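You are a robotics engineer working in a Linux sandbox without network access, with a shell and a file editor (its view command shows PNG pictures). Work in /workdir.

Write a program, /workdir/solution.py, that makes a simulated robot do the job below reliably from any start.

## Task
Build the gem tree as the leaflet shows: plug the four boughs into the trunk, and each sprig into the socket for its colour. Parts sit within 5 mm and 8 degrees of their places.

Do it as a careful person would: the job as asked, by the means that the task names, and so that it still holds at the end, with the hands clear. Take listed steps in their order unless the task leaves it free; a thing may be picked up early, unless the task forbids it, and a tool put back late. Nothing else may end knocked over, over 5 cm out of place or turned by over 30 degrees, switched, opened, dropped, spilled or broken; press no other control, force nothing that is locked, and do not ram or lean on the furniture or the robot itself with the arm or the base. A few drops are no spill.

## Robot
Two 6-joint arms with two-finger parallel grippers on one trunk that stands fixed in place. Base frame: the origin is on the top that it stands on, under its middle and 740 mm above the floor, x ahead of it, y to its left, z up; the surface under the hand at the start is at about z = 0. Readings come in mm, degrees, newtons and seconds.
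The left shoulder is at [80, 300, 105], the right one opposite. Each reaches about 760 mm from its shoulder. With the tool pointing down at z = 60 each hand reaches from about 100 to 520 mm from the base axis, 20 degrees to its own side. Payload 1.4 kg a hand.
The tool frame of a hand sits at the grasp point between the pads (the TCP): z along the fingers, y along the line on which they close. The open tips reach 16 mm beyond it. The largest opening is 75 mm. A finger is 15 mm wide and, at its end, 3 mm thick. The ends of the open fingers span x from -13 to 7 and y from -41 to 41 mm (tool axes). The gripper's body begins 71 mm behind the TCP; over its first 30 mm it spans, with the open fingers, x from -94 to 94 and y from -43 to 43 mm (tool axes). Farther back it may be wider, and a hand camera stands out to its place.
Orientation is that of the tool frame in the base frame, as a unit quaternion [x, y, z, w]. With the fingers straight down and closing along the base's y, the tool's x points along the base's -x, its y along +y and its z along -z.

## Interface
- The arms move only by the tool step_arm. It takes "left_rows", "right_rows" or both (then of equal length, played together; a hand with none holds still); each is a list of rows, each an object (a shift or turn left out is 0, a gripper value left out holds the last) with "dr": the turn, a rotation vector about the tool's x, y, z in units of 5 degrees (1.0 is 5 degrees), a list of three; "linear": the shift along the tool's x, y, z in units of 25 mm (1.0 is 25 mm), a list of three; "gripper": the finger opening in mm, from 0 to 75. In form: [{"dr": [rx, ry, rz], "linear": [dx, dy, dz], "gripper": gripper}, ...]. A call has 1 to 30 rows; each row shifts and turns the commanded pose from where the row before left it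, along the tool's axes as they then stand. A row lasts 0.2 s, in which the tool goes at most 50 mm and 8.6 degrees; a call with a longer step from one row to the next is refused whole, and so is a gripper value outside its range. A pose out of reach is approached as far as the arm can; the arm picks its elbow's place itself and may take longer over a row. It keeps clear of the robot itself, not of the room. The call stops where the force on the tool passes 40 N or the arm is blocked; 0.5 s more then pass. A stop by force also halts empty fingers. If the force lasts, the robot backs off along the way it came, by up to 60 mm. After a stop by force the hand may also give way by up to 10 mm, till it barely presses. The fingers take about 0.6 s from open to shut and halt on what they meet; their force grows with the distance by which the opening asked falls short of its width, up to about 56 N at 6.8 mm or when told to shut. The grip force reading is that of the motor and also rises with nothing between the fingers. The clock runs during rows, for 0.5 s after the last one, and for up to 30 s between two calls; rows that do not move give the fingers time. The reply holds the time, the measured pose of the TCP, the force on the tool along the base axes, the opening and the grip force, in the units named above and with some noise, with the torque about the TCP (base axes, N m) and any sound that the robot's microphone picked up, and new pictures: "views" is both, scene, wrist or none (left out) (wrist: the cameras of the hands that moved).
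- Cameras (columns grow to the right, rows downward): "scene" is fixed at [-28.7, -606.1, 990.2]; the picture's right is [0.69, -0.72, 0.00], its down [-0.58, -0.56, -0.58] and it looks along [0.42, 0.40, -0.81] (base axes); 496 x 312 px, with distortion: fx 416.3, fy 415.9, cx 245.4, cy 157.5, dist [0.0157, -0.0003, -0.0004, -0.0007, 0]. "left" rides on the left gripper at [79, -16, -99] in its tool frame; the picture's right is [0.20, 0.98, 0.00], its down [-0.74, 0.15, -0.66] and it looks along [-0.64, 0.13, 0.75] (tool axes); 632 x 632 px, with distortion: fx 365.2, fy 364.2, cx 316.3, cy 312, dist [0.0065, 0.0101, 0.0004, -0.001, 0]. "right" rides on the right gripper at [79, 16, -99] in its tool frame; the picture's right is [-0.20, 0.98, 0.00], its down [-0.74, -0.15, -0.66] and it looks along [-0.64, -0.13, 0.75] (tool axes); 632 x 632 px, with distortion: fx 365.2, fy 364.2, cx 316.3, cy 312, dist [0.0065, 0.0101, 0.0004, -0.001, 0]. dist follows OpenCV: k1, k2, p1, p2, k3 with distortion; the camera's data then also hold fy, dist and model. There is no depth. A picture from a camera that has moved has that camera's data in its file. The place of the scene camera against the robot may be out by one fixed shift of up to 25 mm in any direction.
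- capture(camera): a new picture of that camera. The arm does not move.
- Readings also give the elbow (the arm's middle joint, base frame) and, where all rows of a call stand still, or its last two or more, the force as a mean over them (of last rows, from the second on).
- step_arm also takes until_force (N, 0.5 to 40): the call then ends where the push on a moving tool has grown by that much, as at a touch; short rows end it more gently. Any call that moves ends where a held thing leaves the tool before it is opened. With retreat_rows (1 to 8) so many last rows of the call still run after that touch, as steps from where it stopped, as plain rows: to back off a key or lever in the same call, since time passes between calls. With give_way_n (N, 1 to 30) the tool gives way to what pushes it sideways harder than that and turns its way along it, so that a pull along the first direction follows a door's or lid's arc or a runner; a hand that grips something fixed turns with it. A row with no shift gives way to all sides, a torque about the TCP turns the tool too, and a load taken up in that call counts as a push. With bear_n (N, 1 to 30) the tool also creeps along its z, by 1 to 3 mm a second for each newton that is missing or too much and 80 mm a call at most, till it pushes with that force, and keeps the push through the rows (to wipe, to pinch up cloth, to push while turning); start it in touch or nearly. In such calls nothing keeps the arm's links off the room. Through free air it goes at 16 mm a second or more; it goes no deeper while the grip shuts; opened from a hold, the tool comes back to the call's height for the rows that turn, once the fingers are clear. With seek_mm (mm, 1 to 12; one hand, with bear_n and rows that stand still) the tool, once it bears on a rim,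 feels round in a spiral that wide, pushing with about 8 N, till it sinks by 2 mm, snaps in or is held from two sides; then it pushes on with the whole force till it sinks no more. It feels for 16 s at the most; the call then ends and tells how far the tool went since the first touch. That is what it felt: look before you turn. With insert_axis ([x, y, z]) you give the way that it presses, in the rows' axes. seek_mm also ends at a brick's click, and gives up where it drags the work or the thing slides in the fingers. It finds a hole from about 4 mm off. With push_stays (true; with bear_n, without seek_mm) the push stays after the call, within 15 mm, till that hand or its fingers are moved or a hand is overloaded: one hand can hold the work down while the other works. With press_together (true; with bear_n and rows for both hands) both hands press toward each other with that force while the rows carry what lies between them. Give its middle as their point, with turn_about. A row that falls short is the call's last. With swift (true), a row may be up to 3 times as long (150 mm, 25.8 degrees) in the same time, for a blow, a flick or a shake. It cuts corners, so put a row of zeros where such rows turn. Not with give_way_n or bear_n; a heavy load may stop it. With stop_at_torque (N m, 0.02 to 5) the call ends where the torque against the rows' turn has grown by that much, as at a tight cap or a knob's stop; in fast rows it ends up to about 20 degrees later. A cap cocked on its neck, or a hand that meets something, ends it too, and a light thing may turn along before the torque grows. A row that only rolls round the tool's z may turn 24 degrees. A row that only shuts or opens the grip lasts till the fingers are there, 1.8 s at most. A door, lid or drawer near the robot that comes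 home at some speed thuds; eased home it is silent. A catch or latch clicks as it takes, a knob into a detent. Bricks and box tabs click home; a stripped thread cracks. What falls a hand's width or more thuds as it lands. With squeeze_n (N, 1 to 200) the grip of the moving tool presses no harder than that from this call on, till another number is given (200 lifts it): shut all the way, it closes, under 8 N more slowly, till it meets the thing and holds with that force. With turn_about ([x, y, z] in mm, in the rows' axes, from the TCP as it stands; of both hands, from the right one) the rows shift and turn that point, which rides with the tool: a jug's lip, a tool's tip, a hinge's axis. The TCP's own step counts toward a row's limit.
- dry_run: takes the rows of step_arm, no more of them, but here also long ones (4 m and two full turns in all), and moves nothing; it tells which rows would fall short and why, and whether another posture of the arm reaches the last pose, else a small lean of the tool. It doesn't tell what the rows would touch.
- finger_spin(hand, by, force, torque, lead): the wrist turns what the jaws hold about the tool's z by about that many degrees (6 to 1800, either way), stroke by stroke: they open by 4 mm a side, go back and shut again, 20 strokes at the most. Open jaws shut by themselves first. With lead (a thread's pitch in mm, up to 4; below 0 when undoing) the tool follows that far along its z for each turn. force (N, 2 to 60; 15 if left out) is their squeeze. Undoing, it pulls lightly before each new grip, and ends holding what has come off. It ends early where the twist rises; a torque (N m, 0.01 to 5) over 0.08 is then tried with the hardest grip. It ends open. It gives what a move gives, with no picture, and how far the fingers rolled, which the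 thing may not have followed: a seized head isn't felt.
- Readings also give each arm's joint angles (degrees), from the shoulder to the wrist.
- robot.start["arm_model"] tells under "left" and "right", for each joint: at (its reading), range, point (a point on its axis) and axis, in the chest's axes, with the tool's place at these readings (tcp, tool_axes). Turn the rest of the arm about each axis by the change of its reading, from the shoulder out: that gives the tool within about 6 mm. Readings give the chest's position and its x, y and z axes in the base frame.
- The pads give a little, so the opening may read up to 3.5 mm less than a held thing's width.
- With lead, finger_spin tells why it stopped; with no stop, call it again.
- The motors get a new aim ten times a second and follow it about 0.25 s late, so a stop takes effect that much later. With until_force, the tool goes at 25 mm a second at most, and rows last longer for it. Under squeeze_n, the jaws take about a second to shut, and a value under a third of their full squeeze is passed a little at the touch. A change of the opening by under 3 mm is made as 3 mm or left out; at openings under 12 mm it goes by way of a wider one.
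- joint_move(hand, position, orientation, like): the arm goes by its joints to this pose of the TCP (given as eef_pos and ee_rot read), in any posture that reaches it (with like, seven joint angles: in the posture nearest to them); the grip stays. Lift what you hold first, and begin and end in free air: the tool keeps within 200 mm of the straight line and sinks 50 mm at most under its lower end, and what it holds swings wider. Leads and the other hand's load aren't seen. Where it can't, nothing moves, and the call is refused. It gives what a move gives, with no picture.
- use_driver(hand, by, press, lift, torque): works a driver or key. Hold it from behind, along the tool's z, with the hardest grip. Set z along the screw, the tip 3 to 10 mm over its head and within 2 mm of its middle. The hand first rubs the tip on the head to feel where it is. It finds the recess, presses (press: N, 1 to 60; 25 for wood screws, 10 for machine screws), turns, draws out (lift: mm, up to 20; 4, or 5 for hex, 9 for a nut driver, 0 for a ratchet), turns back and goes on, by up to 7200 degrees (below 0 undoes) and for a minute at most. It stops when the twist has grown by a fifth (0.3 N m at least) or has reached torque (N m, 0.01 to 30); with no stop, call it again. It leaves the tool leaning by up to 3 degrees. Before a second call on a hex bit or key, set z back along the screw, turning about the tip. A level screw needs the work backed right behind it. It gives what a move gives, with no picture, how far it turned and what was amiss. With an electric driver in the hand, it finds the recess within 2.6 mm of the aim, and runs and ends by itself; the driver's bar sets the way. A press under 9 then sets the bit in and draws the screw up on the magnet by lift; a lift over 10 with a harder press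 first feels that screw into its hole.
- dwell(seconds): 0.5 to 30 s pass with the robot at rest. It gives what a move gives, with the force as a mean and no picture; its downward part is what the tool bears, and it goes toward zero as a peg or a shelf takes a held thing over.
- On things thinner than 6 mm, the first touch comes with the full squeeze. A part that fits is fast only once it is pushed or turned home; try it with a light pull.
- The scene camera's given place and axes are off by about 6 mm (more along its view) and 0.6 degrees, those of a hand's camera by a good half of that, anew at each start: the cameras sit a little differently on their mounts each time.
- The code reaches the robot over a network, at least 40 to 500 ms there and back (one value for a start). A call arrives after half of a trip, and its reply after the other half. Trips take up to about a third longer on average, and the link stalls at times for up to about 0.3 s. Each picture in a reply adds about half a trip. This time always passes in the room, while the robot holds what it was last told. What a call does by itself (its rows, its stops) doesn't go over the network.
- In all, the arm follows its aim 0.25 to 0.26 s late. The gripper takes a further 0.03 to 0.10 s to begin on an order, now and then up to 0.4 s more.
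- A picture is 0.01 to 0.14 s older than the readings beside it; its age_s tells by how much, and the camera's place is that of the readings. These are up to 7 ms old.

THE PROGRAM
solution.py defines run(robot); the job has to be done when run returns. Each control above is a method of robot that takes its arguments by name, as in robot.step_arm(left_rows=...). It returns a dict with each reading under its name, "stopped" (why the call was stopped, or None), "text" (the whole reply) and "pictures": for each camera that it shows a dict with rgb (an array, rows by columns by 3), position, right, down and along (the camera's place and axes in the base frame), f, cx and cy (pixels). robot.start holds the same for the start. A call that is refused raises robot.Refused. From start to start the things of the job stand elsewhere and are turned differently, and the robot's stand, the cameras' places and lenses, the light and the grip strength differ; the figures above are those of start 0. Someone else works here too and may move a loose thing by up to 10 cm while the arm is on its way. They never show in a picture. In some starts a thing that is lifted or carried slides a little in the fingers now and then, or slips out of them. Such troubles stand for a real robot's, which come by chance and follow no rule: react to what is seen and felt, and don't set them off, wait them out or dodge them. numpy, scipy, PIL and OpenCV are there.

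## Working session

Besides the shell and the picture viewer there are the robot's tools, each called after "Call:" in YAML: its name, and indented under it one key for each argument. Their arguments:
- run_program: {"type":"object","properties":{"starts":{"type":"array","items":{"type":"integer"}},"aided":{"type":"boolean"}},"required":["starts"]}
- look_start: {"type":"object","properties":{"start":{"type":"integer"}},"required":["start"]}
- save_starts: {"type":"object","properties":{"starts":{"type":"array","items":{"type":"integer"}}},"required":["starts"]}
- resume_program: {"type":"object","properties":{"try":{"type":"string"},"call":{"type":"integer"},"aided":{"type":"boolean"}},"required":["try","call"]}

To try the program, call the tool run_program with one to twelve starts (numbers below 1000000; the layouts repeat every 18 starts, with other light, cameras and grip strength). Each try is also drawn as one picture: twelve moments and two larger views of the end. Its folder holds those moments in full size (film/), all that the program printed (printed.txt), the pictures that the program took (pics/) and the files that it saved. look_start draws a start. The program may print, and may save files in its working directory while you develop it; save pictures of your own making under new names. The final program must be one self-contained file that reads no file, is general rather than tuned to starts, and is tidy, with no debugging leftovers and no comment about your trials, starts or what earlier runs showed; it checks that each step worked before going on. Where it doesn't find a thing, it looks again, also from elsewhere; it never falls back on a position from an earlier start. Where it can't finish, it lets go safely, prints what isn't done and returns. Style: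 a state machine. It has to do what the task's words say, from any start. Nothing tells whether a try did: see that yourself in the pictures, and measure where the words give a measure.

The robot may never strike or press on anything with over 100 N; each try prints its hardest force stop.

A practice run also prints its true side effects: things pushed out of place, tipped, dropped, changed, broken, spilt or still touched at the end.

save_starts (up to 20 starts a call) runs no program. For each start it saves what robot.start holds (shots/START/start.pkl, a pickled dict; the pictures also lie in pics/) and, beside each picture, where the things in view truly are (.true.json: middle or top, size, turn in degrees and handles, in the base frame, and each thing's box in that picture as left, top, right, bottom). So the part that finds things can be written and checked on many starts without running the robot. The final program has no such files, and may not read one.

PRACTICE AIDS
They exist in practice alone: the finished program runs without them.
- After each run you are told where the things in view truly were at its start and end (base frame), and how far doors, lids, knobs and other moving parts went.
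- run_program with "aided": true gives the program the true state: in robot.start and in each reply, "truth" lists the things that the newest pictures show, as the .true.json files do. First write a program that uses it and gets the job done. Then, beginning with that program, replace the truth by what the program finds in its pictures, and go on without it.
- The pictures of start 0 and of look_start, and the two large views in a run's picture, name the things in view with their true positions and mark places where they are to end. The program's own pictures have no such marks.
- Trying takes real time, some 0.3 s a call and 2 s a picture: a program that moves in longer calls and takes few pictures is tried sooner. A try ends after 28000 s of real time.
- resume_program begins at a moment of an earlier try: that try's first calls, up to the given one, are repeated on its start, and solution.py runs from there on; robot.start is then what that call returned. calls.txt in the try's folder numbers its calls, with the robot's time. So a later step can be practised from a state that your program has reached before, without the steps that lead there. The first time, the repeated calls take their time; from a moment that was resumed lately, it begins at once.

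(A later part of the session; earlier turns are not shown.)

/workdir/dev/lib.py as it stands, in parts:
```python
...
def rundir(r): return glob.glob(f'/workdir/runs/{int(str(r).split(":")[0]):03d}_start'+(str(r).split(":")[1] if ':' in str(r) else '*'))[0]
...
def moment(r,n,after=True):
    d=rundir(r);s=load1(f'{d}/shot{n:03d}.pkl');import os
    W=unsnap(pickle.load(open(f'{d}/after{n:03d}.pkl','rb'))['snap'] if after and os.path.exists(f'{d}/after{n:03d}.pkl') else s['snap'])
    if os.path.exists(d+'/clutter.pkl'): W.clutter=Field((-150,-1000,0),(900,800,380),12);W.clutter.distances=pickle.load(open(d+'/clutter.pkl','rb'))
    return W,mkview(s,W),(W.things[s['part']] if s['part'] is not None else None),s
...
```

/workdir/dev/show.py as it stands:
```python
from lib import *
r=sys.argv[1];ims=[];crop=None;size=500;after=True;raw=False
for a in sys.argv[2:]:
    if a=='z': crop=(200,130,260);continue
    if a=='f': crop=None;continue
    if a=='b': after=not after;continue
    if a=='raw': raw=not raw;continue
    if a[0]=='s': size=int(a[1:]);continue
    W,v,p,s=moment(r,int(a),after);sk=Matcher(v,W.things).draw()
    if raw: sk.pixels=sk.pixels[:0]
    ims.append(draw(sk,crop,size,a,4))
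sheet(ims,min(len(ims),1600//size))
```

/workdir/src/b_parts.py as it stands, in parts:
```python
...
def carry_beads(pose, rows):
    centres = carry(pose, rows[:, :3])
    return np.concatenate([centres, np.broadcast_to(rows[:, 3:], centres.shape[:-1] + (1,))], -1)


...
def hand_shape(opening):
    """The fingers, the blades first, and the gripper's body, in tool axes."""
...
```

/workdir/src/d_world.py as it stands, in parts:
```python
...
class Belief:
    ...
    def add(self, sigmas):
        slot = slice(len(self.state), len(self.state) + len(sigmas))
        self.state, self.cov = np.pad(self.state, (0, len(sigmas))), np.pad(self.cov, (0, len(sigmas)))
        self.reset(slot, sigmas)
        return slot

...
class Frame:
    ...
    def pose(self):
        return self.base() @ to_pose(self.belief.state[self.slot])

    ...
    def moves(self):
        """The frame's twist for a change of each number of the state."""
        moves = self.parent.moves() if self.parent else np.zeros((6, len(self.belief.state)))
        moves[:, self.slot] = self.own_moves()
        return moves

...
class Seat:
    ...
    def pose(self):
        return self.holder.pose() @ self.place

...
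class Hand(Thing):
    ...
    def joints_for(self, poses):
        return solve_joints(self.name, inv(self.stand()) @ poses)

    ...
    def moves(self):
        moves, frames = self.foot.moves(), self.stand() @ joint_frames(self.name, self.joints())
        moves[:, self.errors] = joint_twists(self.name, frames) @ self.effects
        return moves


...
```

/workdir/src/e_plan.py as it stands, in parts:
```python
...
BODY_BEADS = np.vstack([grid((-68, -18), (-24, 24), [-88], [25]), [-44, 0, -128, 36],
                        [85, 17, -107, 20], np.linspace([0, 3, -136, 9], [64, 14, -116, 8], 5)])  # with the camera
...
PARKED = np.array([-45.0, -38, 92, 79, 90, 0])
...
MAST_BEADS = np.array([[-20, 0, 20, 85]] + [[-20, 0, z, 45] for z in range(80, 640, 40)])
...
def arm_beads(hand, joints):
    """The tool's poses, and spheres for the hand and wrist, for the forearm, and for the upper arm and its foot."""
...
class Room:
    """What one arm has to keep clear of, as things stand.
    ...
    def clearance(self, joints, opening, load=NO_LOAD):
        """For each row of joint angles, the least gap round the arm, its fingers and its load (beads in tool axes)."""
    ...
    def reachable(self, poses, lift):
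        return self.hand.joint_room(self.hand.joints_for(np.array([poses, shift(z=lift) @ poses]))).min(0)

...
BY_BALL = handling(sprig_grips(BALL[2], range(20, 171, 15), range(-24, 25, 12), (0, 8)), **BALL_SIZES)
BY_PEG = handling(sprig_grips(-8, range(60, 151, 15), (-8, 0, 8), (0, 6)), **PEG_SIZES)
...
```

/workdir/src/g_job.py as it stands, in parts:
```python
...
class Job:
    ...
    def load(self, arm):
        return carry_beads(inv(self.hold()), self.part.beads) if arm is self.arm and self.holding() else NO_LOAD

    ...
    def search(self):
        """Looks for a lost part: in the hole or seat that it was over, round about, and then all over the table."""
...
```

Call:
run_program:
  starts: [0,81,220,221,224,227,229,232]

```text
start 0: the program ran to its end; ended at 1888 s after 888 calls; force stops 0; side effects: none; picture: runs/026_start0/film.png
truly, at the start (base frame, mm): copper trunk on its stone middle [401.0, -200.0, 100.0], turned -106.0 degrees; long copper bough middle [362.0, -435.0, 36.0], turned -97.0 degrees; long copper bough middle [525.0, -455.0, 36.0], turned -97.0 degrees; short copper bough middle [443.0, -447.0, 37.0], turned 83.0 degrees; short copper bough middle [606.0, -467.0, 37.0], turned 83.0 degrees; yellow citrine sprig middle [246.0, 62.0, 36.0], turned -102.0 degrees; purple amethyst sprig middle [126.0, 87.0, 36.0], turned -102.0 degrees; green aventurine sprig middle [305.0, 50.0, 36.0], turned -102.0 degrees; green aventurine sprig middle [174.0, 16.0, 36.0], turned -102.0 degrees; purple amethyst sprig middle [377.0, 96.0, 36.0], turned -102.0 degrees; green aventurine sprig middle [198.0, 134.0, 36.0], turned -102.0 degrees; green aventurine sprig middle [233.0, 4.0, 36.0], turned -102.0 degrees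; red garnet sprig middle [365.0, 37.0, 36.0], turned -102.0 degrees; orange carnelian sprig middle [114.0, 29.0, 36.0], turned -102.0 degrees; orange carnelian sprig middle [318.0, 109.0, 36.0], turned -102.0 degrees; red garnet sprig middle [186.0, 75.0, 36.0], turned -102.0 degrees
truly, at the end (base frame, mm): copper trunk on its stone middle [401.0, -200.0, 100.0], turned -106.0 degrees; long copper bough middle [419.0, -126.0, 110.0], turned 74.0 degrees; long copper bough middle [380.0, -267.0, 110.0], turned -106.0 degrees; short copper bough middle [462.0, -214.0, 153.0], turned -16.0 degrees; short copper bough middle [338.0, -179.0, 153.0], turned 164.0 degrees; yellow citrine sprig middle [400.0, -197.0, 215.0], turned -167.0 degrees; purple amethyst sprig middle [433.0, -76.0, 146.0], turned 150.0 degrees; green aventurine sprig middle [452.0, -129.0, 157.0], turned -125.0 degrees; green aventurine sprig middle [390.0, -112.0, 157.0], turned -125.0 degrees; purple amethyst sprig middle [366.0, -317.0, 146.0], turned -115.0 degrees; green aventurine sprig middle [409.0, -281.0, 157.0], turned 143.0 degrees; green aventurine sprig middle [348.0, -264.0, 157.0], turned 55.0 degrees; red garnet sprig middle [504.0, -226.0, 191.0], turned -166.0 degrees; orange carnelian sprig middle [331.0, -209.0, 202.0], turned 165.0 degrees; orange carnelian sprig middle [348.0, -150.0, 202.0], turned -70.0 degrees; red garnet sprig middle [296.0, -168.0, 191.0], turned -126.0 degrees
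bring: emulated slip
enter: the long bough stands on the rim
bring: emulated slip
bring: emulated slip
lay_down: the left arm stopped: out of reach
lay_down: the left arm stopped: out of reach
bring: the right arm stopped: stopped in row 8 (right hand): the held thing left the tool; the commanded pose is now the measured one
The gem tree is built.

start 81: the program ran to its end; ended at 1648 s after 741 calls; force stops 1, the hardest at 40 N; side effects: none; picture: runs/026_start81/film.png
truly, at the start (base frame, mm): copper trunk on its stone middle [401.0, -120.0, 100.0], turned -72.0 degrees; long copper bough middle [265.0, -404.0, 36.0], turned -84.0 degrees; long copper bough middle [428.0, -387.0, 36.0], turned -84.0 degrees; short copper bough middle [347.0, -398.0, 37.0], turned 96.0 degrees; short copper bough middle [510.0, -380.0, 37.0], turned 96.0 degrees; yellow citrine sprig middle [316.0, 163.0, 36.0], turned -116.0 degrees; purple amethyst sprig middle [207.0, 216.0, 36.0], turned -116.0 degrees; green aventurine sprig middle [371.0, 136.0, 36.0], turned -116.0 degrees; green aventurine sprig middle [235.0, 136.0, 36.0], turned -116.0 degrees; purple amethyst sprig middle [452.0, 163.0, 36.0], turned -116.0 degrees; green aventurine sprig middle [288.0, 243.0, 36.0], turned -116.0 degrees; green aventurine sprig middle [290.0, 109.0, 36.0], turned -116.0 degrees; red garnet sprig middle [426.0, 109.0, 36.0], turned -116.0 degrees; orange carnelian sprig middle [180.0, 163.0, 36.0], turned -116.0 degrees; orange carnelian sprig middle [398.0, 189.0, 36.0], turned -116.0 degrees; red garnet sprig middle [262.0, 189.0, 36.0], turned -116.0 degrees
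truly, at the end (base frame, mm): copper trunk on its stone middle [401.0, -120.0, 100.0], turned -72.0 degrees; long copper bough middle [376.0, -49.0, 110.0], turned 108.0 degrees; long copper bough middle [422.0, -187.0, 110.0], turned -72.0 degrees; short copper bough middle [337.0, -138.0, 153.0], turned -162.0 degrees; short copper bough middle [460.0, -98.0, 153.0], turned 18.0 degrees; yellow citrine sprig middle [399.0, -118.0, 215.0], turned -139.0 degrees; purple amethyst sprig middle [438.0, -236.0, 146.0], turned -139.0 degrees; green aventurine sprig middle [404.0, -33.0, 157.0], turned -93.0 degrees; green aventurine sprig middle [393.0, -203.0, 157.0], turned -132.0 degrees; purple amethyst sprig middle [360.0, 0.0, 146.0], turned 149.0 degrees; green aventurine sprig middle [344.0, -53.0, 157.0], turned 169.0 degrees; green aventurine sprig middle [454.0, -183.0, 157.0], turned -142.0 degrees; red garnet sprig middle [501.0, -84.0, 191.0], turned -131.0 degrees; orange carnelian sprig middle [468.0, -128.0, 202.0], turned -140.0 degrees; orange carnelian sprig middle [448.0, -69.0, 202.0], turned -122.0 degrees; red garnet sprig middle [297.0, -152.0, 191.0], turned -112.0 degrees
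bring: emulated slip
grasp: the fingers aren't at the orange sprig
grasp: the fingers aren't at the orange sprig
grasp: the fingers aren't at the orange sprig
grasp: the fingers aren't at the orange sprig
grasp: the left arm stopped: stopped in row 5 (left hand): the force on the tool passed its limit at 40 N (the readings are from after the stop); the commanded pose is now the measured one
grasp: the fingers aren't at the orange sprig
grasp: the fingers aren't at the orange sprig
The gem tree is built.

start 220: the program ran to its end; ended at 2003 s after 816 calls; force stops 0; side effects: none; picture: runs/026_start220/film.png
truly, at the start (base frame, mm): copper trunk on its stone middle [399.0, -33.0, 100.0], turned -106.0 degrees; long copper bough middle [181.0, -266.0, 36.0], turned -97.0 degrees; long copper bough middle [344.0, -287.0, 36.0], turned -97.0 degrees; short copper bough middle [262.0, -278.0, 37.0], turned 83.0 degrees; short copper bough middle [425.0, -299.0, 37.0], turned 83.0 degrees; yellow citrine sprig middle [328.0, 223.0, 36.0], turned -93.0 degrees; purple amethyst sprig middle [207.0, 228.0, 36.0], turned -93.0 degrees; green aventurine sprig middle [389.0, 220.0, 36.0], turned -93.0 degrees; green aventurine sprig middle [265.0, 166.0, 36.0], turned -93.0 degrees; purple amethyst sprig middle [453.0, 278.0, 36.0], turned -93.0 degrees; green aventurine sprig middle [270.0, 286.0, 36.0], turned -93.0 degrees; green aventurine sprig middle [326.0, 163.0, 36.0], turned -93.0 degrees; red garnet sprig middle [450.0, 218.0, 36.0], turned -93.0 degrees; orange carnelian sprig middle [392.0, 280.0, 36.0], turned -93.0 degrees; red garnet sprig middle [268.0, 226.0, 36.0], turned -93.0 degrees; orange carnelian sprig middle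 [331.0, 283.0, 36.0], turned -93.0 degrees
truly, at the end (base frame, mm): copper trunk on its stone middle [399.0, -33.0, 100.0], turned -106.0 degrees; long copper bough middle [377.0, -100.0, 110.0], turned -106.0 degrees; long copper bough middle [418.0, 40.0, 110.0], turned 74.0 degrees; short copper bough middle [460.0, -48.0, 153.0], turned -16.0 degrees; short copper bough middle [336.0, -12.0, 153.0], turned 164.0 degrees; yellow citrine sprig middle [397.0, -30.0, 215.0], turned -115.0 degrees; purple amethyst sprig middle [363.0, -150.0, 146.0], turned -66.0 degrees; green aventurine sprig middle [345.0, -97.0, 157.0], turned -97.0 degrees; green aventurine sprig middle [406.0, -115.0, 157.0], turned -127.0 degrees; purple amethyst sprig middle [433.0, 89.0, 146.0], turned -144.0 degrees; green aventurine sprig middle [389.0, 55.0, 157.0], turned -136.0 degrees; green aventurine sprig middle [451.0, 37.0, 157.0], turned -95.0 degrees; red garnet sprig middle [295.0, 0.0, 191.0], turned -76.0 degrees; orange carnelian sprig middle [449.0, -77.0, 202.0], turned -108.0 degrees; orange carnelian sprig middle [329.0, -42.0, 202.0], turned -146.0 degrees; red garnet sprig middle [501.0, -60.0, 191.0], turned -75.0 degrees
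lift: the right arm stopped: stopped in row 6 (right hand): the held thing left the tool; the commanded pose is now the measured one
bring: emulated slip
bring: emulated slip
grasp: the right arm stopped: out of reach
bring: emulated slip
The gem tree is built.

start 221: the program ran to its end; ended at 1983 s after 909 calls; force stops 0; side effects: none; picture: runs/026_start221/film.png
truly, at the start (base frame, mm): copper trunk on its stone middle [352.0, -345.0, 100.0], turned -77.0 degrees; long copper bough middle [331.0, -576.0, 36.0], turned -85.0 degrees; long copper bough middle [494.0, -561.0, 36.0], turned -85.0 degrees; short copper bough middle [576.0, -556.0, 37.0], turned 95.0 degrees; yellow citrine sprig middle [235.0, -64.0, 36.0], turned -68.0 degrees; purple amethyst sprig middle [122.0, -110.0, 36.0], turned -68.0 degrees; green aventurine sprig middle [291.0, -41.0, 36.0], turned -68.0 degrees; green aventurine sprig middle [201.0, -143.0, 36.0], turned -68.0 degrees; purple amethyst sprig middle [325.0, 38.0, 36.0], turned -68.0 degrees; green aventurine sprig middle [156.0, -32.0, 36.0], turned -68.0 degrees; green aventurine sprig middle [258.0, -120.0, 36.0], turned -68.0 degrees; red garnet sprig middle [348.0, -18.0, 36.0], turned -68.0 degrees; orange carnelian sprig middle [145.0, -166.0, 36.0], turned -68.0 degrees; orange carnelian sprig middle [269.0, 14.0, 36.0], turned -68.0 degrees; red garnet sprig middle [178.0, -87.0, 36.0], turned -68.0 degrees; orange carnelian sprig middle [212.0, -9.0, 36.0], turned -68.0 degrees
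truly, at the end (base frame, mm): copper trunk on its stone middle [352.0, -345.0, 100.0], turned -77.0 degrees; long copper bough middle [333.0, -271.0, 110.0], turned 103.0 degrees; long copper bough middle [366.0, -414.0, 110.0], turned -77.0 degrees; short copper bough middle [412.0, -328.0, 153.0], turned 13.0 degrees; short copper bough middle [286.0, -357.0, 153.0], turned -167.0 degrees; yellow citrine sprig middle [350.0, -343.0, 215.0], turned -127.0 degrees; purple amethyst sprig middle [321.0, -221.0, 146.0], turned -28.0 degrees; green aventurine sprig middle [301.0, -273.0, 157.0], turned 25.0 degrees; green aventurine sprig middle [363.0, -258.0, 157.0], turned -68.0 degrees; purple amethyst sprig middle [377.0, -464.0, 146.0], turned 144.0 degrees; green aventurine sprig middle [336.0, -427.0, 157.0], turned -138.0 degrees; green aventurine sprig middle [398.0, -412.0, 157.0], turned -52.0 degrees; red garnet sprig middle [454.0, -318.0, 191.0], turned -97.0 degrees; orange carnelian sprig middle [404.0, -298.0, 202.0], turned -77.0 degrees; orange carnelian sprig middle [418.0, -359.0, 202.0], turned -127.0 degrees; red garnet sprig middle [245.0, -367.0, 191.0], turned 92.0 degrees
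bring: emulated slip
choose: no way to plug in a green sprig for now
grasp: the trunk isn't where it was
bring: emulated slip
grasp: the right arm stopped: out of reach
grasp: the right arm stopped: out of reach
grasp: the right arm stopped: out of reach
grasp: the right arm stopped: out of reach
reach: the right arm stopped: out of reach
grasp: the right arm stopped: out of reach
grasp: the right arm stopped: out of reach
grasp: the right arm stopped: out of reach
reach: the right arm stopped: out of reach
reach: the right arm stopped: out of reach
grasp: the right arm stopped: out of reach
grasp: the right arm stopped: out of reach
grasp: the right arm stopped: out of reach
reach: the right arm stopped: out of reach
grasp: the right arm stopped: out of reach
grasp: the left arm stopped: out of reach
grasp: the left arm stopped: out of reach
grasp: the left arm stopped: out of reach
The gem tree is built.

start 224: the program ran to its end; ended at 1580 s after 775 calls; force stops 0; side effects: none; picture: runs/026_start224/film.png
truly, at the start (base frame, mm): copper trunk on its stone middle [346.0, -29.0, 100.0], turned -59.0 degrees; long copper bough middle [170.0, -256.0, 36.0], turned -88.0 degrees; long copper bough middle [334.0, -250.0, 36.0], turned -88.0 degrees; short copper bough middle [252.0, -255.0, 37.0], turned 92.0 degrees; short copper bough middle [416.0, -249.0, 37.0], turned 92.0 degrees; yellow citrine sprig middle [328.0, 209.0, 36.0], turned -104.0 degrees; purple amethyst sprig middle [210.0, 239.0, 36.0], turned -104.0 degrees; green aventurine sprig middle [387.0, 194.0, 36.0], turned -104.0 degrees; green aventurine sprig middle [254.0, 166.0, 36.0], turned -104.0 degrees; purple amethyst sprig middle [461.0, 237.0,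 36.0], turned -104.0 degrees; green aventurine sprig middle [313.0, 151.0, 36.0], turned -104.0 degrees; red garnet sprig middle [446.0, 178.0, 36.0], turned -104.0 degrees; orange carnelian sprig middle [195.0, 181.0, 36.0], turned -104.0 degrees; orange carnelian sprig middle [402.0, 252.0, 36.0], turned -104.0 degrees; red garnet sprig middle [269.0, 224.0, 36.0], turned -104.0 degrees; orange carnelian sprig middle [343.0, 267.0, 36.0], turned -104.0 degrees
truly, at the end (base frame, mm): copper trunk on its stone middle [346.0, -29.0, 100.0], turned -59.0 degrees; long copper bough middle [306.0, 35.0, 110.0], turned 121.0 degrees; long copper bough middle [381.0, -91.0, 110.0], turned -59.0 degrees; short copper bough middle [288.0, -61.0, 153.0], turned -149.0 degrees; short copper bough middle [399.0, 5.0, 153.0], turned 31.0 degrees; yellow citrine sprig middle [343.0, -28.0, 215.0], turned -129.0 degrees; purple amethyst sprig middle [407.0, -135.0, 146.0], turned -69.0 degrees; green aventurine sprig middle [330.0, 56.0, 157.0], turned -90.0 degrees; green aventurine sprig middle [411.0, -79.0, 157.0], turned -117.0 degrees; purple amethyst sprig middle [279.0, 79.0, 146.0], turned 161.0 degrees; green aventurine sprig middle [275.0, 24.0, 157.0], turned 170.0 degrees; green aventurine sprig middle [356.0, -112.0, 157.0], turned -129.0 degrees; red garnet sprig middle [436.0, 27.0, 191.0], turned -148.0 degrees; orange carnelian sprig middle [382.0, 31.0, 202.0], turned -139.0 degrees; orange carnelian sprig middle [413.0, -23.0, 202.0], turned -139.0 degrees; red garnet sprig middle [250.0, -83.0, 191.0], turned -99.0 degrees
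enter: the long bough stands on the rim
bring: emulated slip
bring: emulated slip
The gem tree is built.

start 227: the program ran to its end; ended at 1943 s after 718 calls; force stops 0; side effects: none; picture: runs/026_start227/film.png
truly, at the start (base frame, mm): copper trunk on its stone middle [339.0, -415.0, 100.0], turned -91.0 degrees; long copper bough middle [165.0, -721.0, 36.0], turned -65.0 degrees; long copper bough middle [313.0, -651.0, 36.0], turned -65.0 degrees; short copper bough middle [388.0, -618.0, 37.0], turned 115.0 degrees; yellow citrine sprig middle [228.0, -125.0, 36.0], turned -71.0 degrees; purple amethyst sprig middle [113.0, -165.0, 36.0], turned -71.0 degrees; green aventurine sprig middle [286.0, -105.0, 36.0], turned -71.0 degrees; green aventurine sprig middle [190.0, -201.0, 36.0], turned -71.0 degrees; purple amethyst sprig middle [324.0, -28.0, 36.0], turned -71.0 degrees; green aventurine sprig middle [151.0, -88.0, 36.0], turned -71.0 degrees; green aventurine sprig middle [248.0, -181.0, 36.0], turned -71.0 degrees; red garnet sprig middle [344.0, -85.0, 36.0], turned -71.0 degrees; orange carnelian sprig middle [132.0, -221.0, 36.0], turned -71.0 degrees; orange carnelian sprig middle [266.0, -48.0, 36.0], turned -71.0 degrees; red garnet sprig middle [171.0, -145.0, 36.0], turned -71.0 degrees; orange carnelian sprig middle [209.0, -68.0, 36.0], turned -71.0 degrees
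truly, at the end (base frame, mm): copper trunk on its stone middle [339.0, -415.0, 100.0], turned -91.0 degrees; long copper bough middle [338.0, -339.0, 110.0], turned 89.0 degrees; long copper bough middle [336.0, -486.0, 110.0], turned -91.0 degrees; short copper bough middle [272.0, -411.0, 153.0], turned 179.0 degrees; short copper bough middle [402.0, -414.0, 153.0], turned -1.0 degrees; yellow citrine sprig middle [337.0, -413.0, 215.0], turned 61.0 degrees; purple amethyst sprig middle [338.0, -288.0, 146.0], turned 179.0 degrees; green aventurine sprig middle [368.0, -492.0, 157.0], turned -161.0 degrees; purple amethyst sprig middle [335.0, -537.0, 146.0], turned 130.0 degrees; green aventurine sprig middle [305.0, -333.0, 157.0], turned -121.0 degrees; green aventurine sprig middle [304.0, -491.0, 157.0], turned -160.0 degrees; red garnet sprig middle [230.0, -411.0, 191.0], turned -124.0 degrees; orange carnelian sprig middle [274.0, -442.0, 202.0], turned -92.0 degrees; orange carnelian sprig middle [400.0, -445.0, 202.0], turned -152.0 degrees; red garnet sprig middle [445.0, -415.0, 191.0], turned -103.0 degrees; orange carnelian sprig middle [275.0, -381.0, 202.0], turned 164.0 degrees
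bring: emulated slip
choose: no way to plug in a green sprig for now
choose: no way to plug in a green sprig for now
choose: no way to plug in a green sprig for now
choose: no way to plug in a green sprig for now
choose: no way to plug in a green sprig for now
choose: no way to plug in a green sprig for now
choose: no way to plug in a green sprig for now
choose: no way to plug in a green sprig for now
choose: no way to plug in a green sprig for now
choose: no way to plug in a green sprig for now
choose: no way to plug in a green sprig for now
bring: emulated slip
grasp: the fingers aren't at the yellow sprig
choose: no way to plug in a green sprig for now
Not done: green sprig

start 229: the program ran to its end; ended at 1880 s after 893 calls; force stops 0; side effects: none; picture: runs/026_start229/film.png
truly, at the start (base frame, mm): copper trunk on its stone middle [350.0, -90.0, 100.0], turned -72.0 degrees; long copper bough middle [363.0, -354.0, 36.0], turned -82.0 degrees; long copper bough middle [525.0, -331.0, 36.0], turned -82.0 degrees; short copper bough middle [444.0, -345.0, 37.0], turned 98.0 degrees; short copper bough middle [606.0, -321.0, 37.0], turned 98.0 degrees; yellow citrine sprig middle [291.0, 119.0, 36.0], turned -92.0 degrees; purple amethyst sprig middle [169.0, 123.0, 36.0], turned -92.0 degrees; green aventurine sprig middle [352.0, 118.0, 36.0], turned -92.0 degrees; green aventurine sprig middle [228.0, 61.0, 36.0], turned -92.0 degrees; purple amethyst sprig middle [415.0, 176.0, 36.0], turned -92.0 degrees; green aventurine sprig middle [232.0, 181.0, 36.0], turned -92.0 degrees; green aventurine sprig middle [289.0, 59.0, 36.0], turned -92.0 degrees; red garnet sprig middle [413.0, 116.0, 36.0], turned -92.0 degrees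; orange carnelian sprig middle [167.0, 63.0, 36.0], turned -92.0 degrees; orange carnelian sprig middle [354.0, 178.0, 36.0], turned -92.0 degrees; red garnet sprig middle [230.0, 121.0, 36.0], turned -92.0 degrees
truly, at the end (base frame, mm): copper trunk on its stone middle [350.0, -90.0, 100.0], turned -72.0 degrees; long copper bough middle [370.0, -158.0, 110.0], turned -72.0 degrees; long copper bough middle [326.0, -18.0, 110.0], turned 108.0 degrees; short copper bough middle [286.0, -107.0, 153.0], turned -162.0 degrees; short copper bough middle [409.0, -69.0, 153.0], turned 18.0 degrees; yellow citrine sprig middle [348.0, -88.0, 215.0], turned -81.0 degrees; purple amethyst sprig middle [386.0, -207.0, 146.0], turned -163.0 degrees; green aventurine sprig middle [341.0, -173.0, 157.0], turned -140.0 degrees; green aventurine sprig middle [402.0, -154.0, 157.0], turned -92.0 degrees; purple amethyst sprig middle [310.0, 31.0, 146.0], turned -113.0 degrees; green aventurine sprig middle [294.0, -22.0, 157.0], turned -92.0 degrees; green aventurine sprig middle [354.0, -3.0, 157.0], turned -89.0 degrees; red garnet sprig middle [245.0, -121.0, 191.0], turned -91.0 degrees; orange carnelian sprig middle [297.0, -136.0, 202.0], turned -134.0 degrees; orange carnelian sprig middle [398.0, -40.0, 202.0], turned -124.0 degrees; red garnet sprig middle [450.0, -56.0, 191.0], turned -103.0 degrees
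bring: emulated slip
push_home: the long bough didn't go home
push_home: the long bough didn't go home
push_home: the long bough didn't go home
bring: emulated slip
bring: emulated slip
The gem tree is built.

start 232: the program ran to its end; ended at 2040 s after 820 calls; force stops 0; side effects: none; picture: runs/026_start232/film.png
truly, at the start (base frame, mm): copper trunk on its stone middle [318.0, -119.0, 100.0], turned -81.0 degrees; long copper bough middle [215.0, -394.0, 36.0], turned -79.0 degrees; long copper bough middle [376.0, -363.0, 36.0], turned -79.0 degrees; short copper bough middle [296.0, -381.0, 37.0], turned 101.0 degrees; short copper bough middle [457.0, -350.0, 37.0], turned 101.0 degrees; yellow citrine sprig middle [275.0, 157.0, 36.0], turned -112.0 degrees; purple amethyst sprig middle [162.0, 203.0, 36.0], turned -112.0 degrees; green aventurine sprig middle [331.0, 135.0, 36.0], turned -112.0 degrees; green aventurine sprig middle [196.0, 125.0, 36.0], turned -112.0 degrees; purple amethyst sprig middle [410.0, 167.0, 36.0], turned -112.0 degrees; green aventurine sprig middle [241.0, 236.0, 36.0], turned -112.0 degrees; green aventurine sprig middle [252.0, 102.0, 36.0], turned -112.0 degrees; red garnet sprig middle [388.0, 112.0, 36.0], turned -112.0 degrees; orange carnelian sprig middle [139.0, 148.0, 36.0], turned -112.0 degrees; orange carnelian sprig middle [354.0, 190.0, 36.0], turned -112.0 degrees; red garnet sprig middle [218.0, 180.0, 36.0], turned -112.0 degrees
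truly, at the end (base frame, mm): copper trunk on its stone middle [318.0, -119.0, 100.0], turned -81.0 degrees; long copper bough middle [305.0, -44.0, 110.0], turned 99.0 degrees; long copper bough middle [326.0, -189.0, 110.0], turned -81.0 degrees; short copper bough middle [379.0, -107.0, 153.0], turned 9.0 degrees; short copper bough middle [252.0, -126.0, 153.0], turned -171.0 degrees; yellow citrine sprig middle [316.0, -116.0, 215.0], turned -142.0 degrees; purple amethyst sprig middle [334.0, -240.0, 146.0], turned -163.0 degrees; green aventurine sprig middle [336.0, -34.0, 157.0], turned -92.0 degrees; green aventurine sprig middle [359.0, -190.0, 157.0], turned 178.0 degrees; purple amethyst sprig middle [297.0, 7.0, 146.0], turned 139.0 degrees; green aventurine sprig middle [272.0, -43.0, 157.0], turned -153.0 degrees; green aventurine sprig middle [295.0, -199.0, 157.0], turned -152.0 degrees; red garnet sprig middle [209.0, -132.0, 191.0], turned -126.0 degrees; orange carnelian sprig middle [382.0, -138.0, 202.0], turned -133.0 degrees; orange carnelian sprig middle [373.0, -77.0, 202.0], turned 111.0 degrees; red garnet sprig middle [422.0, -100.0, 191.0], turned 129.0 degrees
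bring: emulated slip
bring: emulated slip
grasp: the orange sprig isn't there
The gem tree is built.
```

```bash
cd /workdir; cat > /tmp/q.py <<'E'
import pickle,numpy as np,glob,re
np.set_printoptions(precision=0,suppress=True,linewidth=220)
for s in (0,220,221):
  for m in pickle.load(open(f'runs/026_start{s}/moves.pkl','rb')):
    l=[l for l in m['text'].split('\n') if 'short by' in l]
    if l: print(s,m['hand'][0],m['state'],'aN',m['aims'][-1],'after',m['after'],re.search(r'\((.*)\)',l[0])[1][:90])
E
python3 /tmp/q.py; grep -n -A12 "DROP green" runs/026_start227/log.txt | cut -c1-150; grep -n -A42 "DROP orange" runs/026_start81/log.txt | cut -c1-140
```

```text
0 l lay_down aN [-79. -30. 154.  48.  47. -77.] after [-80. -32. 149.  56.  47. -79.] row 2: the arm would meet the robot's body; short by 3.0 mm and 0.0 degrees
0 l lay_down aN [-81. -18. 148.  53.  46. -78.] after [-81. -21. 144.  60.  46. -79.] row 2: the arm would meet the robot's body; short by 3.0 mm and 0.0 degrees
220 r grasp aN [ 84. -52. 157.  43. 134.  44.] after [ 84. -52. 154.  45. 133.  44.] row 4: the arm would meet the robot's body; short by 3.0 mm and 0.0 degrees
221 r grasp aN [ 48. -11. 144.  61.  70.  49.] after [ 51. -14. 138.  71.  69.  53.] row 2: the arm would meet the robot's body; short by 10.0 mm and 1.0 degrees
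221 r grasp aN [ 53.  -7. 141.  65.  74.  60.] after [ 52. -14. 138.  71.  70.  54.] row 1: the arm would meet the robot's body; short by 7.0 mm and 1.0 degrees
221 r grasp aN [ 53.  -7. 141.  65.  74.  60.] after [ 52. -14. 138.  71.  70.  54.] row 1: the arm would meet the robot's body; short by 6.0 mm and 0.0 degrees
221 r grasp aN [ 53.  -7. 141.  65.  74.  60.] after [ 52. -14. 138.  71.  70.  54.] row 1: the arm would meet the robot's body; short by 7.0 mm and 0.0 degrees
221 r reach aN [ 59.  -9. 133.  75.  75.  50.] after [ 53. -13. 137.  72.  70.  54.] row 2: the arm would meet the robot's body; short by 4.0 mm and 2.0 degrees
221 r grasp aN [ 77. -19. 140.  67.  93.  87.] after [ 76. -23. 134.  74.  93.  85.] row 1: the arm would meet the robot's body; short by 6.0 mm and 1.0 degrees
221 r grasp aN [ 74. -33. 146.  62.  91.  80.] after [ 76. -28. 137.  72.  93.  84.] row 1: the arm would meet the robot's body; short by 3.0 mm and 0.0 degrees
221 r grasp aN [ 53.  -7. 140.  66.  75.  62.] after [ 57. -14. 136.  75.  73.  63.] row 1: the arm would meet the robot's body; short by 8.0 mm and 1.0 degrees
221 r reach aN [ 50. -12. 138.  73.  67.  51.] after [ 57. -14. 136.  75.  73.  63.] row 2: the arm would meet the robot's body; short by 2.0 mm and 4.0 degrees
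221 r reach aN [ 76. -32. 138.  70.  92.  82.] after [ 71. -27. 137.  73.  87.  77.] row 8: the arm would meet the robot's body; short by 2.0 mm and 3.0 degrees
221 r grasp aN [ 52.  -3. 138.  64.  70.  38.] after [ 56. -10. 135.  72.  69.  42.] row 2: the arm would meet the robot's body; short by 6.0 mm and 0.0 degrees
221 r grasp aN [ 43. -12. 146.  64.  68.  61.] after [ 48. -17. 142.  70.  66.  65.] row 2: the arm would meet the robot's body; short by 5.0 mm and 0.0 degrees
221 r grasp aN [ 74. -31. 145.  62.  91.  81.] after [ 75. -31. 139.  69.  92.  81.] row 3: the arm would meet the robot's body; short by 12.0 mm and 1.0 degrees
221 r reach aN [ 56. -10. 135.  72.  68.  41.] after [ 74. -30. 139.  69.  90.  79.] row 2: the arm would meet the robot's body; short by 3.0 mm and 4.0 degrees
221 r grasp aN [ 52.  -3. 139.  64.  70.  37.] after [ 55. -10. 135.  72.  68.  41.] row 2: the arm would meet the robot's body; short by 10.0 mm and 1.0 degrees
221 l grasp aN [75. 49. 62. 74. 64. 67.] after [76. 48. 55. 79. 65. 69.] row 2: the arm would meet the robot's body; short by 11.0 mm and 1.0 degrees
221 l grasp aN [77. 49. 65. 69. 64. 69.] after [76. 48. 61. 75. 64. 68.] row 1: the arm would meet the robot's body; short by 3.0 mm and 0.0 degrees
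221 l grasp aN [82. 41. 74. 61. 82. 77.] after [82. 39. 71. 65. 82. 76.] row 2: the arm would meet the robot's body; short by 4.0 mm and 0.0 degrees
200:  SETBACK DROP green sprig [ 214.5 -203.8   96.8] pic 80
201-  SETBACK emulated slip
202-recover t=535 real=562 right open 58.4
203-resume t=541 real=565 right open 46.5
204-choose t=541 real=565 right open 46.5
205-search t=541 real=565 right open 46.5
206-   pic 81r all 0.85/196
207-   pic 82r all 0.85/197
208-   pic 83r all 0.86/181
209-choose t=564 real=581 right open 46.5
210-  SETBACK no way to plug in a green sprig for now
211-recover t=564 real=590 right open 46.5
212-resume t=572 real=593 right open 46.5
498:  SETBACK DROP orange sprig [301.9 138.4 148.7] pic 191
499-  SETBACK emulated slip
500-recover t=1064 real=1208 right open 58.1
501-resume t=1070 real=1211 right open 46.7
502-choose t=1070 real=1211 right open 46.7
503-search t=1070 real=1211 right open 46.7
504-   pic 192r all 0.97/236
505-   pic 193r all 0.97/259
506-   pic 194r all 0.92/263
507-choose t=1083 real=1224 right open 46.7
508-reach t=1083 real=1245 left open 47.1 orange sprig grip [ 0. -0. -8.] tilt 135 
509-   pic 195l all 0.90/337 part 0.79/23 off [ 35.5  -5.4 -42.5   0.    0.1  -0.4]
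510-grasp t=1112 real=1252 left open 22.0
511-     slide miss [ 0.9  0.  -1.3] F [ 0.6 -1.1  1.4]
512-     slide miss [ 1.4  0.8 -0.6] F [-0.3  0.2  0.2]
513-   pic 196l all 0.88/205 part 0.91/33 off [-0.3  0.  -5.6  0.1 -0.5  0.3]
514-     slide miss [ 1.7  0.9 -0. ] F [0.8 0.5 0.7]
515-     slide miss [1.  0.4 0. ] F [ 0.   0.2 -0.3]
516-     slide miss [ 0.6  0.2 -0.1] F [-1.  -0.2  0. ]
517-lift t=1122 real=1259 left open 8.7
518-     slide miss [0.1 0.  1. ] F [ 0.6 -0.8 -0.6]
519-   pic 197l all 0.91/271 part 0.74/18 holder 0.00/0 tip [-107.   201.7 -103.6] rot [163.7 -66.7   0. ] slid [-0.6  0.1  0.6  1.6 -0.5  1
520-bring t=1128 real=1264 left open 8.7
521-put_back t=1128 real=1264 left open 8.7
522-bring t=1128 real=1269 left open 8.7
523-lay_down t=1128 real=1269 left open 8.7
524-     slide miss [ 0.7 -0.1 -1.1] F [-0.8  0.6  0.7]
525-choose t=1150 real=1288 left open 22.0
526-search t=1150 real=1288 left open 22.0
527-   pic 198l all 0.00/0
528-   pic 199l all 0.00/0
529-   pic 200l all 0.00/0
530-choose t=1168 real=1301 left open 22.0
531-reach t=1168 real=1311 left open 22.0 orange sprig grip [-0.  0. 32.] tilt 72 
532-   pic 201l all 0.91/52 part 0.91/52 off [ 28.6  -4.7 -48.5   2.   -0.2   1.1]
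533-grasp t=1182 real=1317 left open 52.8
534-     slide miss [-1.6 -0.2  0.6] F [-1.3 -0.7  0.1]
535-     slide miss [ -7.8  -5.7 -11.9] F [1.9 0.6 9.3]
536-   pic 202l all 0.85/77 part 0.85/77 off [ -6.6   1.7 -17.6  -0.9  -2.2   0. ]
537-  SETBACK the fingers aren't at the orange sprig
538-recover t=1187 real=1322 left open 52.8
539-resume t=1191 real=1324 left open 52.8
540-choose t=1191 real=1324 left open 52.8
```

```bash
cd /workdir; sed -n 540,640p runs/026_start81/log.txt | grep -v "^recover\|^resume\|^choose" | cut -c1-130 | head -64; cd dev; python3 show.py 026:81 s400 199 201 202 204; cp ../v/a.png ../v/c.png; python3 show.py 026:227 s400 81 82 83; python3 -c "
import cv2,numpy as np
a,b=cv2.imread('../v/c.png'),cv2.imread('../v/a.png');b=cv2.copyMakeBorder(b,0,0,0,a.shape[1]-b.shape[1],0);cv2.imwrite('../v/a.png',np.vstack([a,b]))"
```

```text
reach t=1191 real=1339 left open 52.8 orange sprig grip [ 0.  0. 32.] tilt 72 
   pic 203l all 0.88/55 part 0.88/55 off [ 15.4  -3.1 -51.6   0.6   0.3   0.3]
grasp t=1201 real=1344 left open 52.8
     slide miss [-0.2 -0.3 -0.5] F [ 0.3 -0.8  0.8]
     slide miss [ -5.   -3.7 -11.1] F [0.  0.9 8.9]
   pic 204l all 0.86/76 part 0.86/76 off [ -3.4   1.2 -15.7  -1.   -1.3  -0.2]
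  SETBACK the fingers aren't at the orange sprig
reach t=1209 real=1360 left open 52.8 orange sprig grip [ 0.  0. 32.] tilt 72 
   pic 205l all 0.87/56 part 0.87/56 off [ 14.1  -2.5 -51.7   0.7   0.2   0.5]
grasp t=1219 real=1365 left open 52.8
     slide miss [-0.  -0.6 -0.7] F [0.8 0.1 0.4]
     slide miss [-4.3 -3.  -9.3] F [-0.2 -0.5  9.5]
   pic 206l all 0.87/75 part 0.87/75 off [ -2.8   0.6 -13.9  -0.8  -1.6  -0.2]
  SETBACK the fingers aren't at the orange sprig
reach t=1227 real=1379 left open 52.8 orange sprig grip [ 0. -0. 32.] tilt 72 
   pic 207l all 0.78/52 part 0.78/52 off [ 28.9   3.9 -51.    0.1  -0.1   0. ]
grasp t=1238 real=1385 left open 52.8
     slide miss [-0.3 -0.2 -0.3] F [-1.2 -0.8 -0.2]
     slide miss [ -8.   -0.1 -15.5] F [ 0.4 -3.9 13.9]
   pic 208l all 0.87/74 part 0.87/74 off [ -2.6   1.8 -20.9  -0.8  -2.1  -0.6]
  SETBACK the fingers aren't at the orange sprig
reach t=1246 real=1401 left open 52.8 orange sprig grip [ 0.  0. 32.] tilt 72 
   pic 209l all 0.86/52 part 0.86/52 off [ 33.2  -7.1 -46.9  -0.3  -0.5   0.3]
grasp t=1257 real=1407 left open 52.8
     slide miss [ 1.   0.5 -0.8] F [-1.6 -0.2 -1.1]
  SETBACK the left arm stopped: stopped in row 5 (left hand): the force on the tool passed its limit at 40 N (the readings are fro
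reach t=1265 real=1421 left open 52.8 orange sprig grip [ 0.  0. 32.] tilt 72 
   pic 210l all 0.84/56 part 0.84/56 off [ 13.9   1.3 -52.7   0.3  -0.2   0.2]
grasp t=1275 real=1427 left open 52.8
     slide miss [-0.5 -0.1 -1.7] F [ 0.4  0.  -0.2]
     slide miss [ -4.3  -2.6 -11.4] F [-1.  -0.8  9.6]
   pic 211l all 0.86/73 part 0.86/73 off [ -2.1   0.7 -16.1  -0.5  -1.4   0.2]
  SETBACK the fingers aren't at the orange sprig
reach t=1283 real=1446 left open 52.8 orange sprig grip [-0.  0. 32.] tilt 72 
   pic 212l all 0.84/52 part 0.84/52 off [ 29.2   5.  -50.5  -0.2  -0.1  -0.3]
grasp t=1294 real=1452 left open 52.8
     slide miss [ 0.4  0.5 -1.6] F [-0.8 -1.7  0. ]
     slide miss [ -7.6   0.4 -16.9] F [ 0.6 -5.  13.5]
   pic 213l all 0.88/72 part 0.88/72 off [ -1.7   1.9 -22.   -0.7  -1.7   0.1]
  SETBACK the fingers aren't at the orange sprig
reach t=1303 real=1467 left open 52.8 orange sprig grip [ 0.  0. 32.] tilt 72 
   pic 214l all 0.83/52 part 0.83/52 off [ 33.4  -7.4 -46.5  -0.8  -0.2   0.2]
grasp t=1314 real=1472 left open 52.8
     slide miss [ 1.2  0.4 -2.1] F [-1.9 -0.8 -0.4]
     slide miss [ 2.3  2.  -2.9] F [-0.9 -0.7  0.7]
   pic 215l all 0.86/74 part 0.86/74 off [ 4.  -0.9 -3.5  0.5  0.5  0.1]
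     slide miss [ 3.   1.4 -0.4] F [1.9 0.9 5.2]
     slide miss [ 3.3  0.4 -0.7] F [-1.8 -0.3  1. ]
     slide miss [ 3.   0.6 -0.5] F [-2.4 -0.4  0.6]
     slide miss [ 3.   0.8 -0.7] F [-1.3  0.   0. ]
     slide miss [ 3.   1.1 -0.9] F [-1.8 -0.7 -0.4]
     slide miss [ 3.   1.1 -1. ] F [-0.4  0.5 -0.1]
lift t=1328 real=1485 left open 41.0
     slide miss [-1.6 -2.6  1.9] F [ 0.5 -0.4 -1.3]
   pic 216l all 0.88/78 MOVED orange sprig 4 part 0.88/78 holder 0.00/0 tip [ -73.4  721.6 -142. ] rot [-50.5 -70.2  -0. ] slid [ 
bring t=1334 real=1492 left open 41.0
   pic 217l all 0.96/78 part 0.96/78 holder 0.00/0 tip [-3.1 -2.9 66.9] rot [-1.   1.5  0. ] slid [ 3.6  0.1 -0.1 -1.7 -0.  -0.1] 
   pic 218r all 0.88/436 part 0.86/29 holder 0.87/53 tip [-5.1 -6.5 66.9] rot [-1.   1.6 -0. ] slid [ 4.3 -0.3 -1.9 -2.1  0.3 -0.3
hover t=1353 real=1511 left open 41.0
   pic 219l all 0.88/192 part 0.00/0 holder 0.94/64 tip [-2.  -2.  19.2] rot [ 0.3 -0.4  0. ] slid [ 4.3 -0.3 -1.9 -2.2  0.3 -0.3]
   pic 220r all 0.88/444 part 0.86/28 holder 0.88/54 tip [-2.  -3.1 18.8] rot [ 0.3 -0.6 -0. ] slid [ 4.3 -0.5 -2.9 -2.2  0.4 -0.2
align t=1358 real=1518 left open 41.0
     slide miss [0.6 1.2 2.7] F [ 1.7 -2.3  0.5]
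     slide miss [0.6 0.8 1.5] F [ 2.2 -1.4 -0.8]
```

View /workdir/v/a.png

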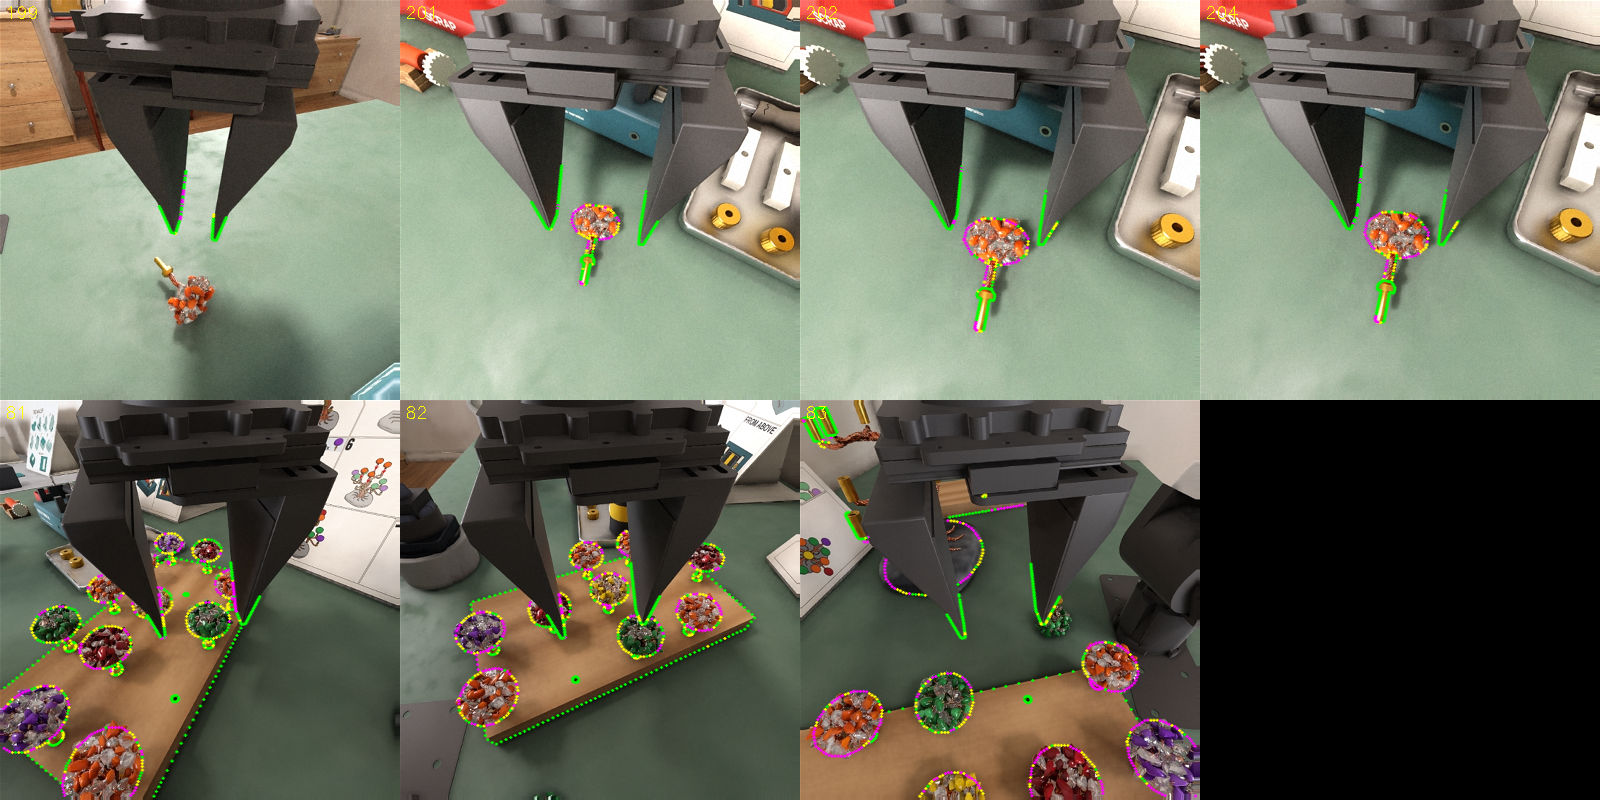

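```bash
cd /workdir/dev; cat > /tmp/q.py <<'E'
import sys,re;sys.path.insert(0,'/workdir/dev')
from lib import *
W,v,p,s=moment('026:227',83)
def own(hand,j):
    tools,body,fore,upper=arm_beads(hand,j[None]);op=47
    corners=np.vstack([part.points[4*(k>1):] for k,part in enumerate(hand_shape(op)[:8])]);small=carry_beads(tools,np.pad(corners,((0,0),(0,1))))
    head=np.concatenate([body,small],1)[0];u=upper[0];d=cdist(head[:,:3],u[:,:3])-head[:,3:]-u[:,3];i,k=np.unravel_index(d.argmin(),d.shape)
    al=np.vstack([head,fore[0],u]);m=cdist(al[:,:3],MAST_BEADS[:,:3])-al[:,3:]-MAST_BEADS[:,3];i2,k2=np.unravel_index(m.argmin(),m.shape)
    o=[h for h in W.hands.values() if h is not hand][0];ob=np.vstack(arm_beads(o,PARKED)[1:]);q=cdist(al[:,:3],ob[:,:3])-al[:,3:]-ob[:,3];i3,k3=np.unravel_index(q.argmin(),q.shape)
    return f'own {d.min():.0f} ({i},{k}) mast {m.min():.0f} ({i2},{k2}) other {q.min():.0f} ({i3},{k3}) tcp {tools[0,:3,3].round()}'
seen=set()
for d in sorted(glob.glob('/workdir/runs/02[3-6]_*')):
  try: M=pickle.load(open(d+'/moves.pkl','rb'))
  except Exception: continue
  for m in M:
    if "robot's body" in m['text']:
        key=tuple((m['after']/8).round())
        if key in seen: continue
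        seen.add(key);print(d[14:],m['hand'][0],m['after'].round(),own(W.hands[m['hand']],m['after']))
print(len(BODY_BEADS))
n=max(int(f[-7:-4]) for f in glob.glob(rundir('026:227')+'/after*'));W,v,p,s=moment('026:227',n)
p=[t for t in W.sprigs if not t.plugged][0];print(p.pose().round(2),W.clutter(p.pose()[None,:3,3]))
for h in W.hands.values():
  for way in BY_BALL,BY_PEG:
    room=Room(W,h,p);poses=(p.pose()@way.spins@way.grips[:,None]).reshape(-1,4,4);ok=room.reachable(poses,24)>1
    g=room.clearance(h.joints_for(poses[ok]),way.approach) if ok.any() else [-99];print(h.name,ok.sum(),np.sort(g)[-3:])
E
python3 /tmp/q.py
```

```text
023_start2 r [ 58. -41. 153.  49. 121.  52.] own 29 (2,0) mast 100 (5,0) other 337 (12,26) tcp [ 183. -203.   41.]
024_start6 l [-110.  -32.  152.   21.   86.    0.] own 27 (5,0) mast 135 (66,7) other 333 (66,14) tcp [ -9. 527.  38.]
024_start6 l [-78. -14. 144.  27. 142.  11.] own 47 (5,0) mast 167 (67,0) other 383 (66,14) tcp [-17. 535.  57.]
024_start6 l [-145.   -3.  146.   28.   28.  -17.] own 26 (5,0) mast 167 (67,0) other 430 (66,14) tcp [-10. 520.  35.]
026_start0 l [-80. -32. 149.  56.  47. -79.] own 35 (3,0) mast 106 (66,7) other 310 (66,14) tcp [164. 428.  47.]
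026_start0 l [-81. -21. 144.  60.  46. -79.] own 42 (51,0) mast 152 (66,8) other 353 (66,14) tcp [167. 427.  43.]
026_start220 r [ 84. -52. 154.  45. 133.  44.] own 23 (5,0) mast 95 (12,5) other 300 (12,26) tcp [ 165. -157.   78.]
026_start221 r [ 51. -14. 138.  71.  69.  53.] own 35 (51,0) mast 66 (15,0) other 299 (5,26) tcp [  57. -155.   73.]
026_start221 r [ 53. -13. 137.  72.  70.  54.] own 36 (51,0) mast 65 (15,0) other 297 (5,26) tcp [  54. -156.   70.]
026_start221 r [ 76. -23. 134.  74.  93.  85.] own 41 (37,0) mast 50 (5,3) other 262 (12,26) tcp [  57. -155.   73.]
026_start221 r [ 76. -28. 137.  72.  93.  84.] own 39 (37,0) mast 61 (5,3) other 271 (12,26) tcp [  57. -154.   74.]
026_start221 r [ 57. -14. 136.  75.  73.  63.] own 34 (37,0) mast 59 (5,4) other 284 (5,26) tcp [  46. -162.   74.]
026_start221 r [ 71. -27. 137.  73.  87.  77.] own 35 (37,0) mast 66 (5,4) other 283 (12,26) tcp [  52. -159.   76.]
026_start221 r [ 56. -10. 135.  72.  69.  42.] own 38 (43,0) mast 64 (15,0) other 313 (5,26) tcp [  50. -156.   73.]
026_start221 r [ 48. -17. 142.  70.  66.  65.] own 35 (0,0) mast 60 (15,0) other 286 (5,26) tcp [  48. -152.   69.]
026_start221 r [ 75. -31. 139.  69.  92.  81.] own 34 (51,0) mast 67 (15,0) other 279 (12,26) tcp [  57. -154.   71.]
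026_start221 l [76. 48. 55. 79. 65. 69.] own 186 (13,6) mast 64 (55,7) other 33 (5,24) tcp [  61. -158.   77.]
026_start221 l [76. 48. 61. 75. 64. 68.] own 192 (13,6) mast 62 (15,0) other 46 (5,23) tcp [  62. -153.   49.]
026_start221 l [82. 39. 71. 65. 82. 76.] own 204 (13,6) mast 35 (55,7) other 50 (12,22) tcp [  54. -152.   45.]
11
[[   0.28   -0.73   -0.63  181.18]
 [  -0.24   -0.69    0.69 -326.86]
 [  -0.93   -0.04   -0.37    4.89]
 [   0.      0.      0.      1.  ]] [292.82]
right 1563 [-17.4  -16.8  -16.37]
right 410 [-4.23 -3.74 -3.46]
left 124 [-36.12 -34.31 -33.18]
left 30 [-47.49 -47.07 -46.25]
```

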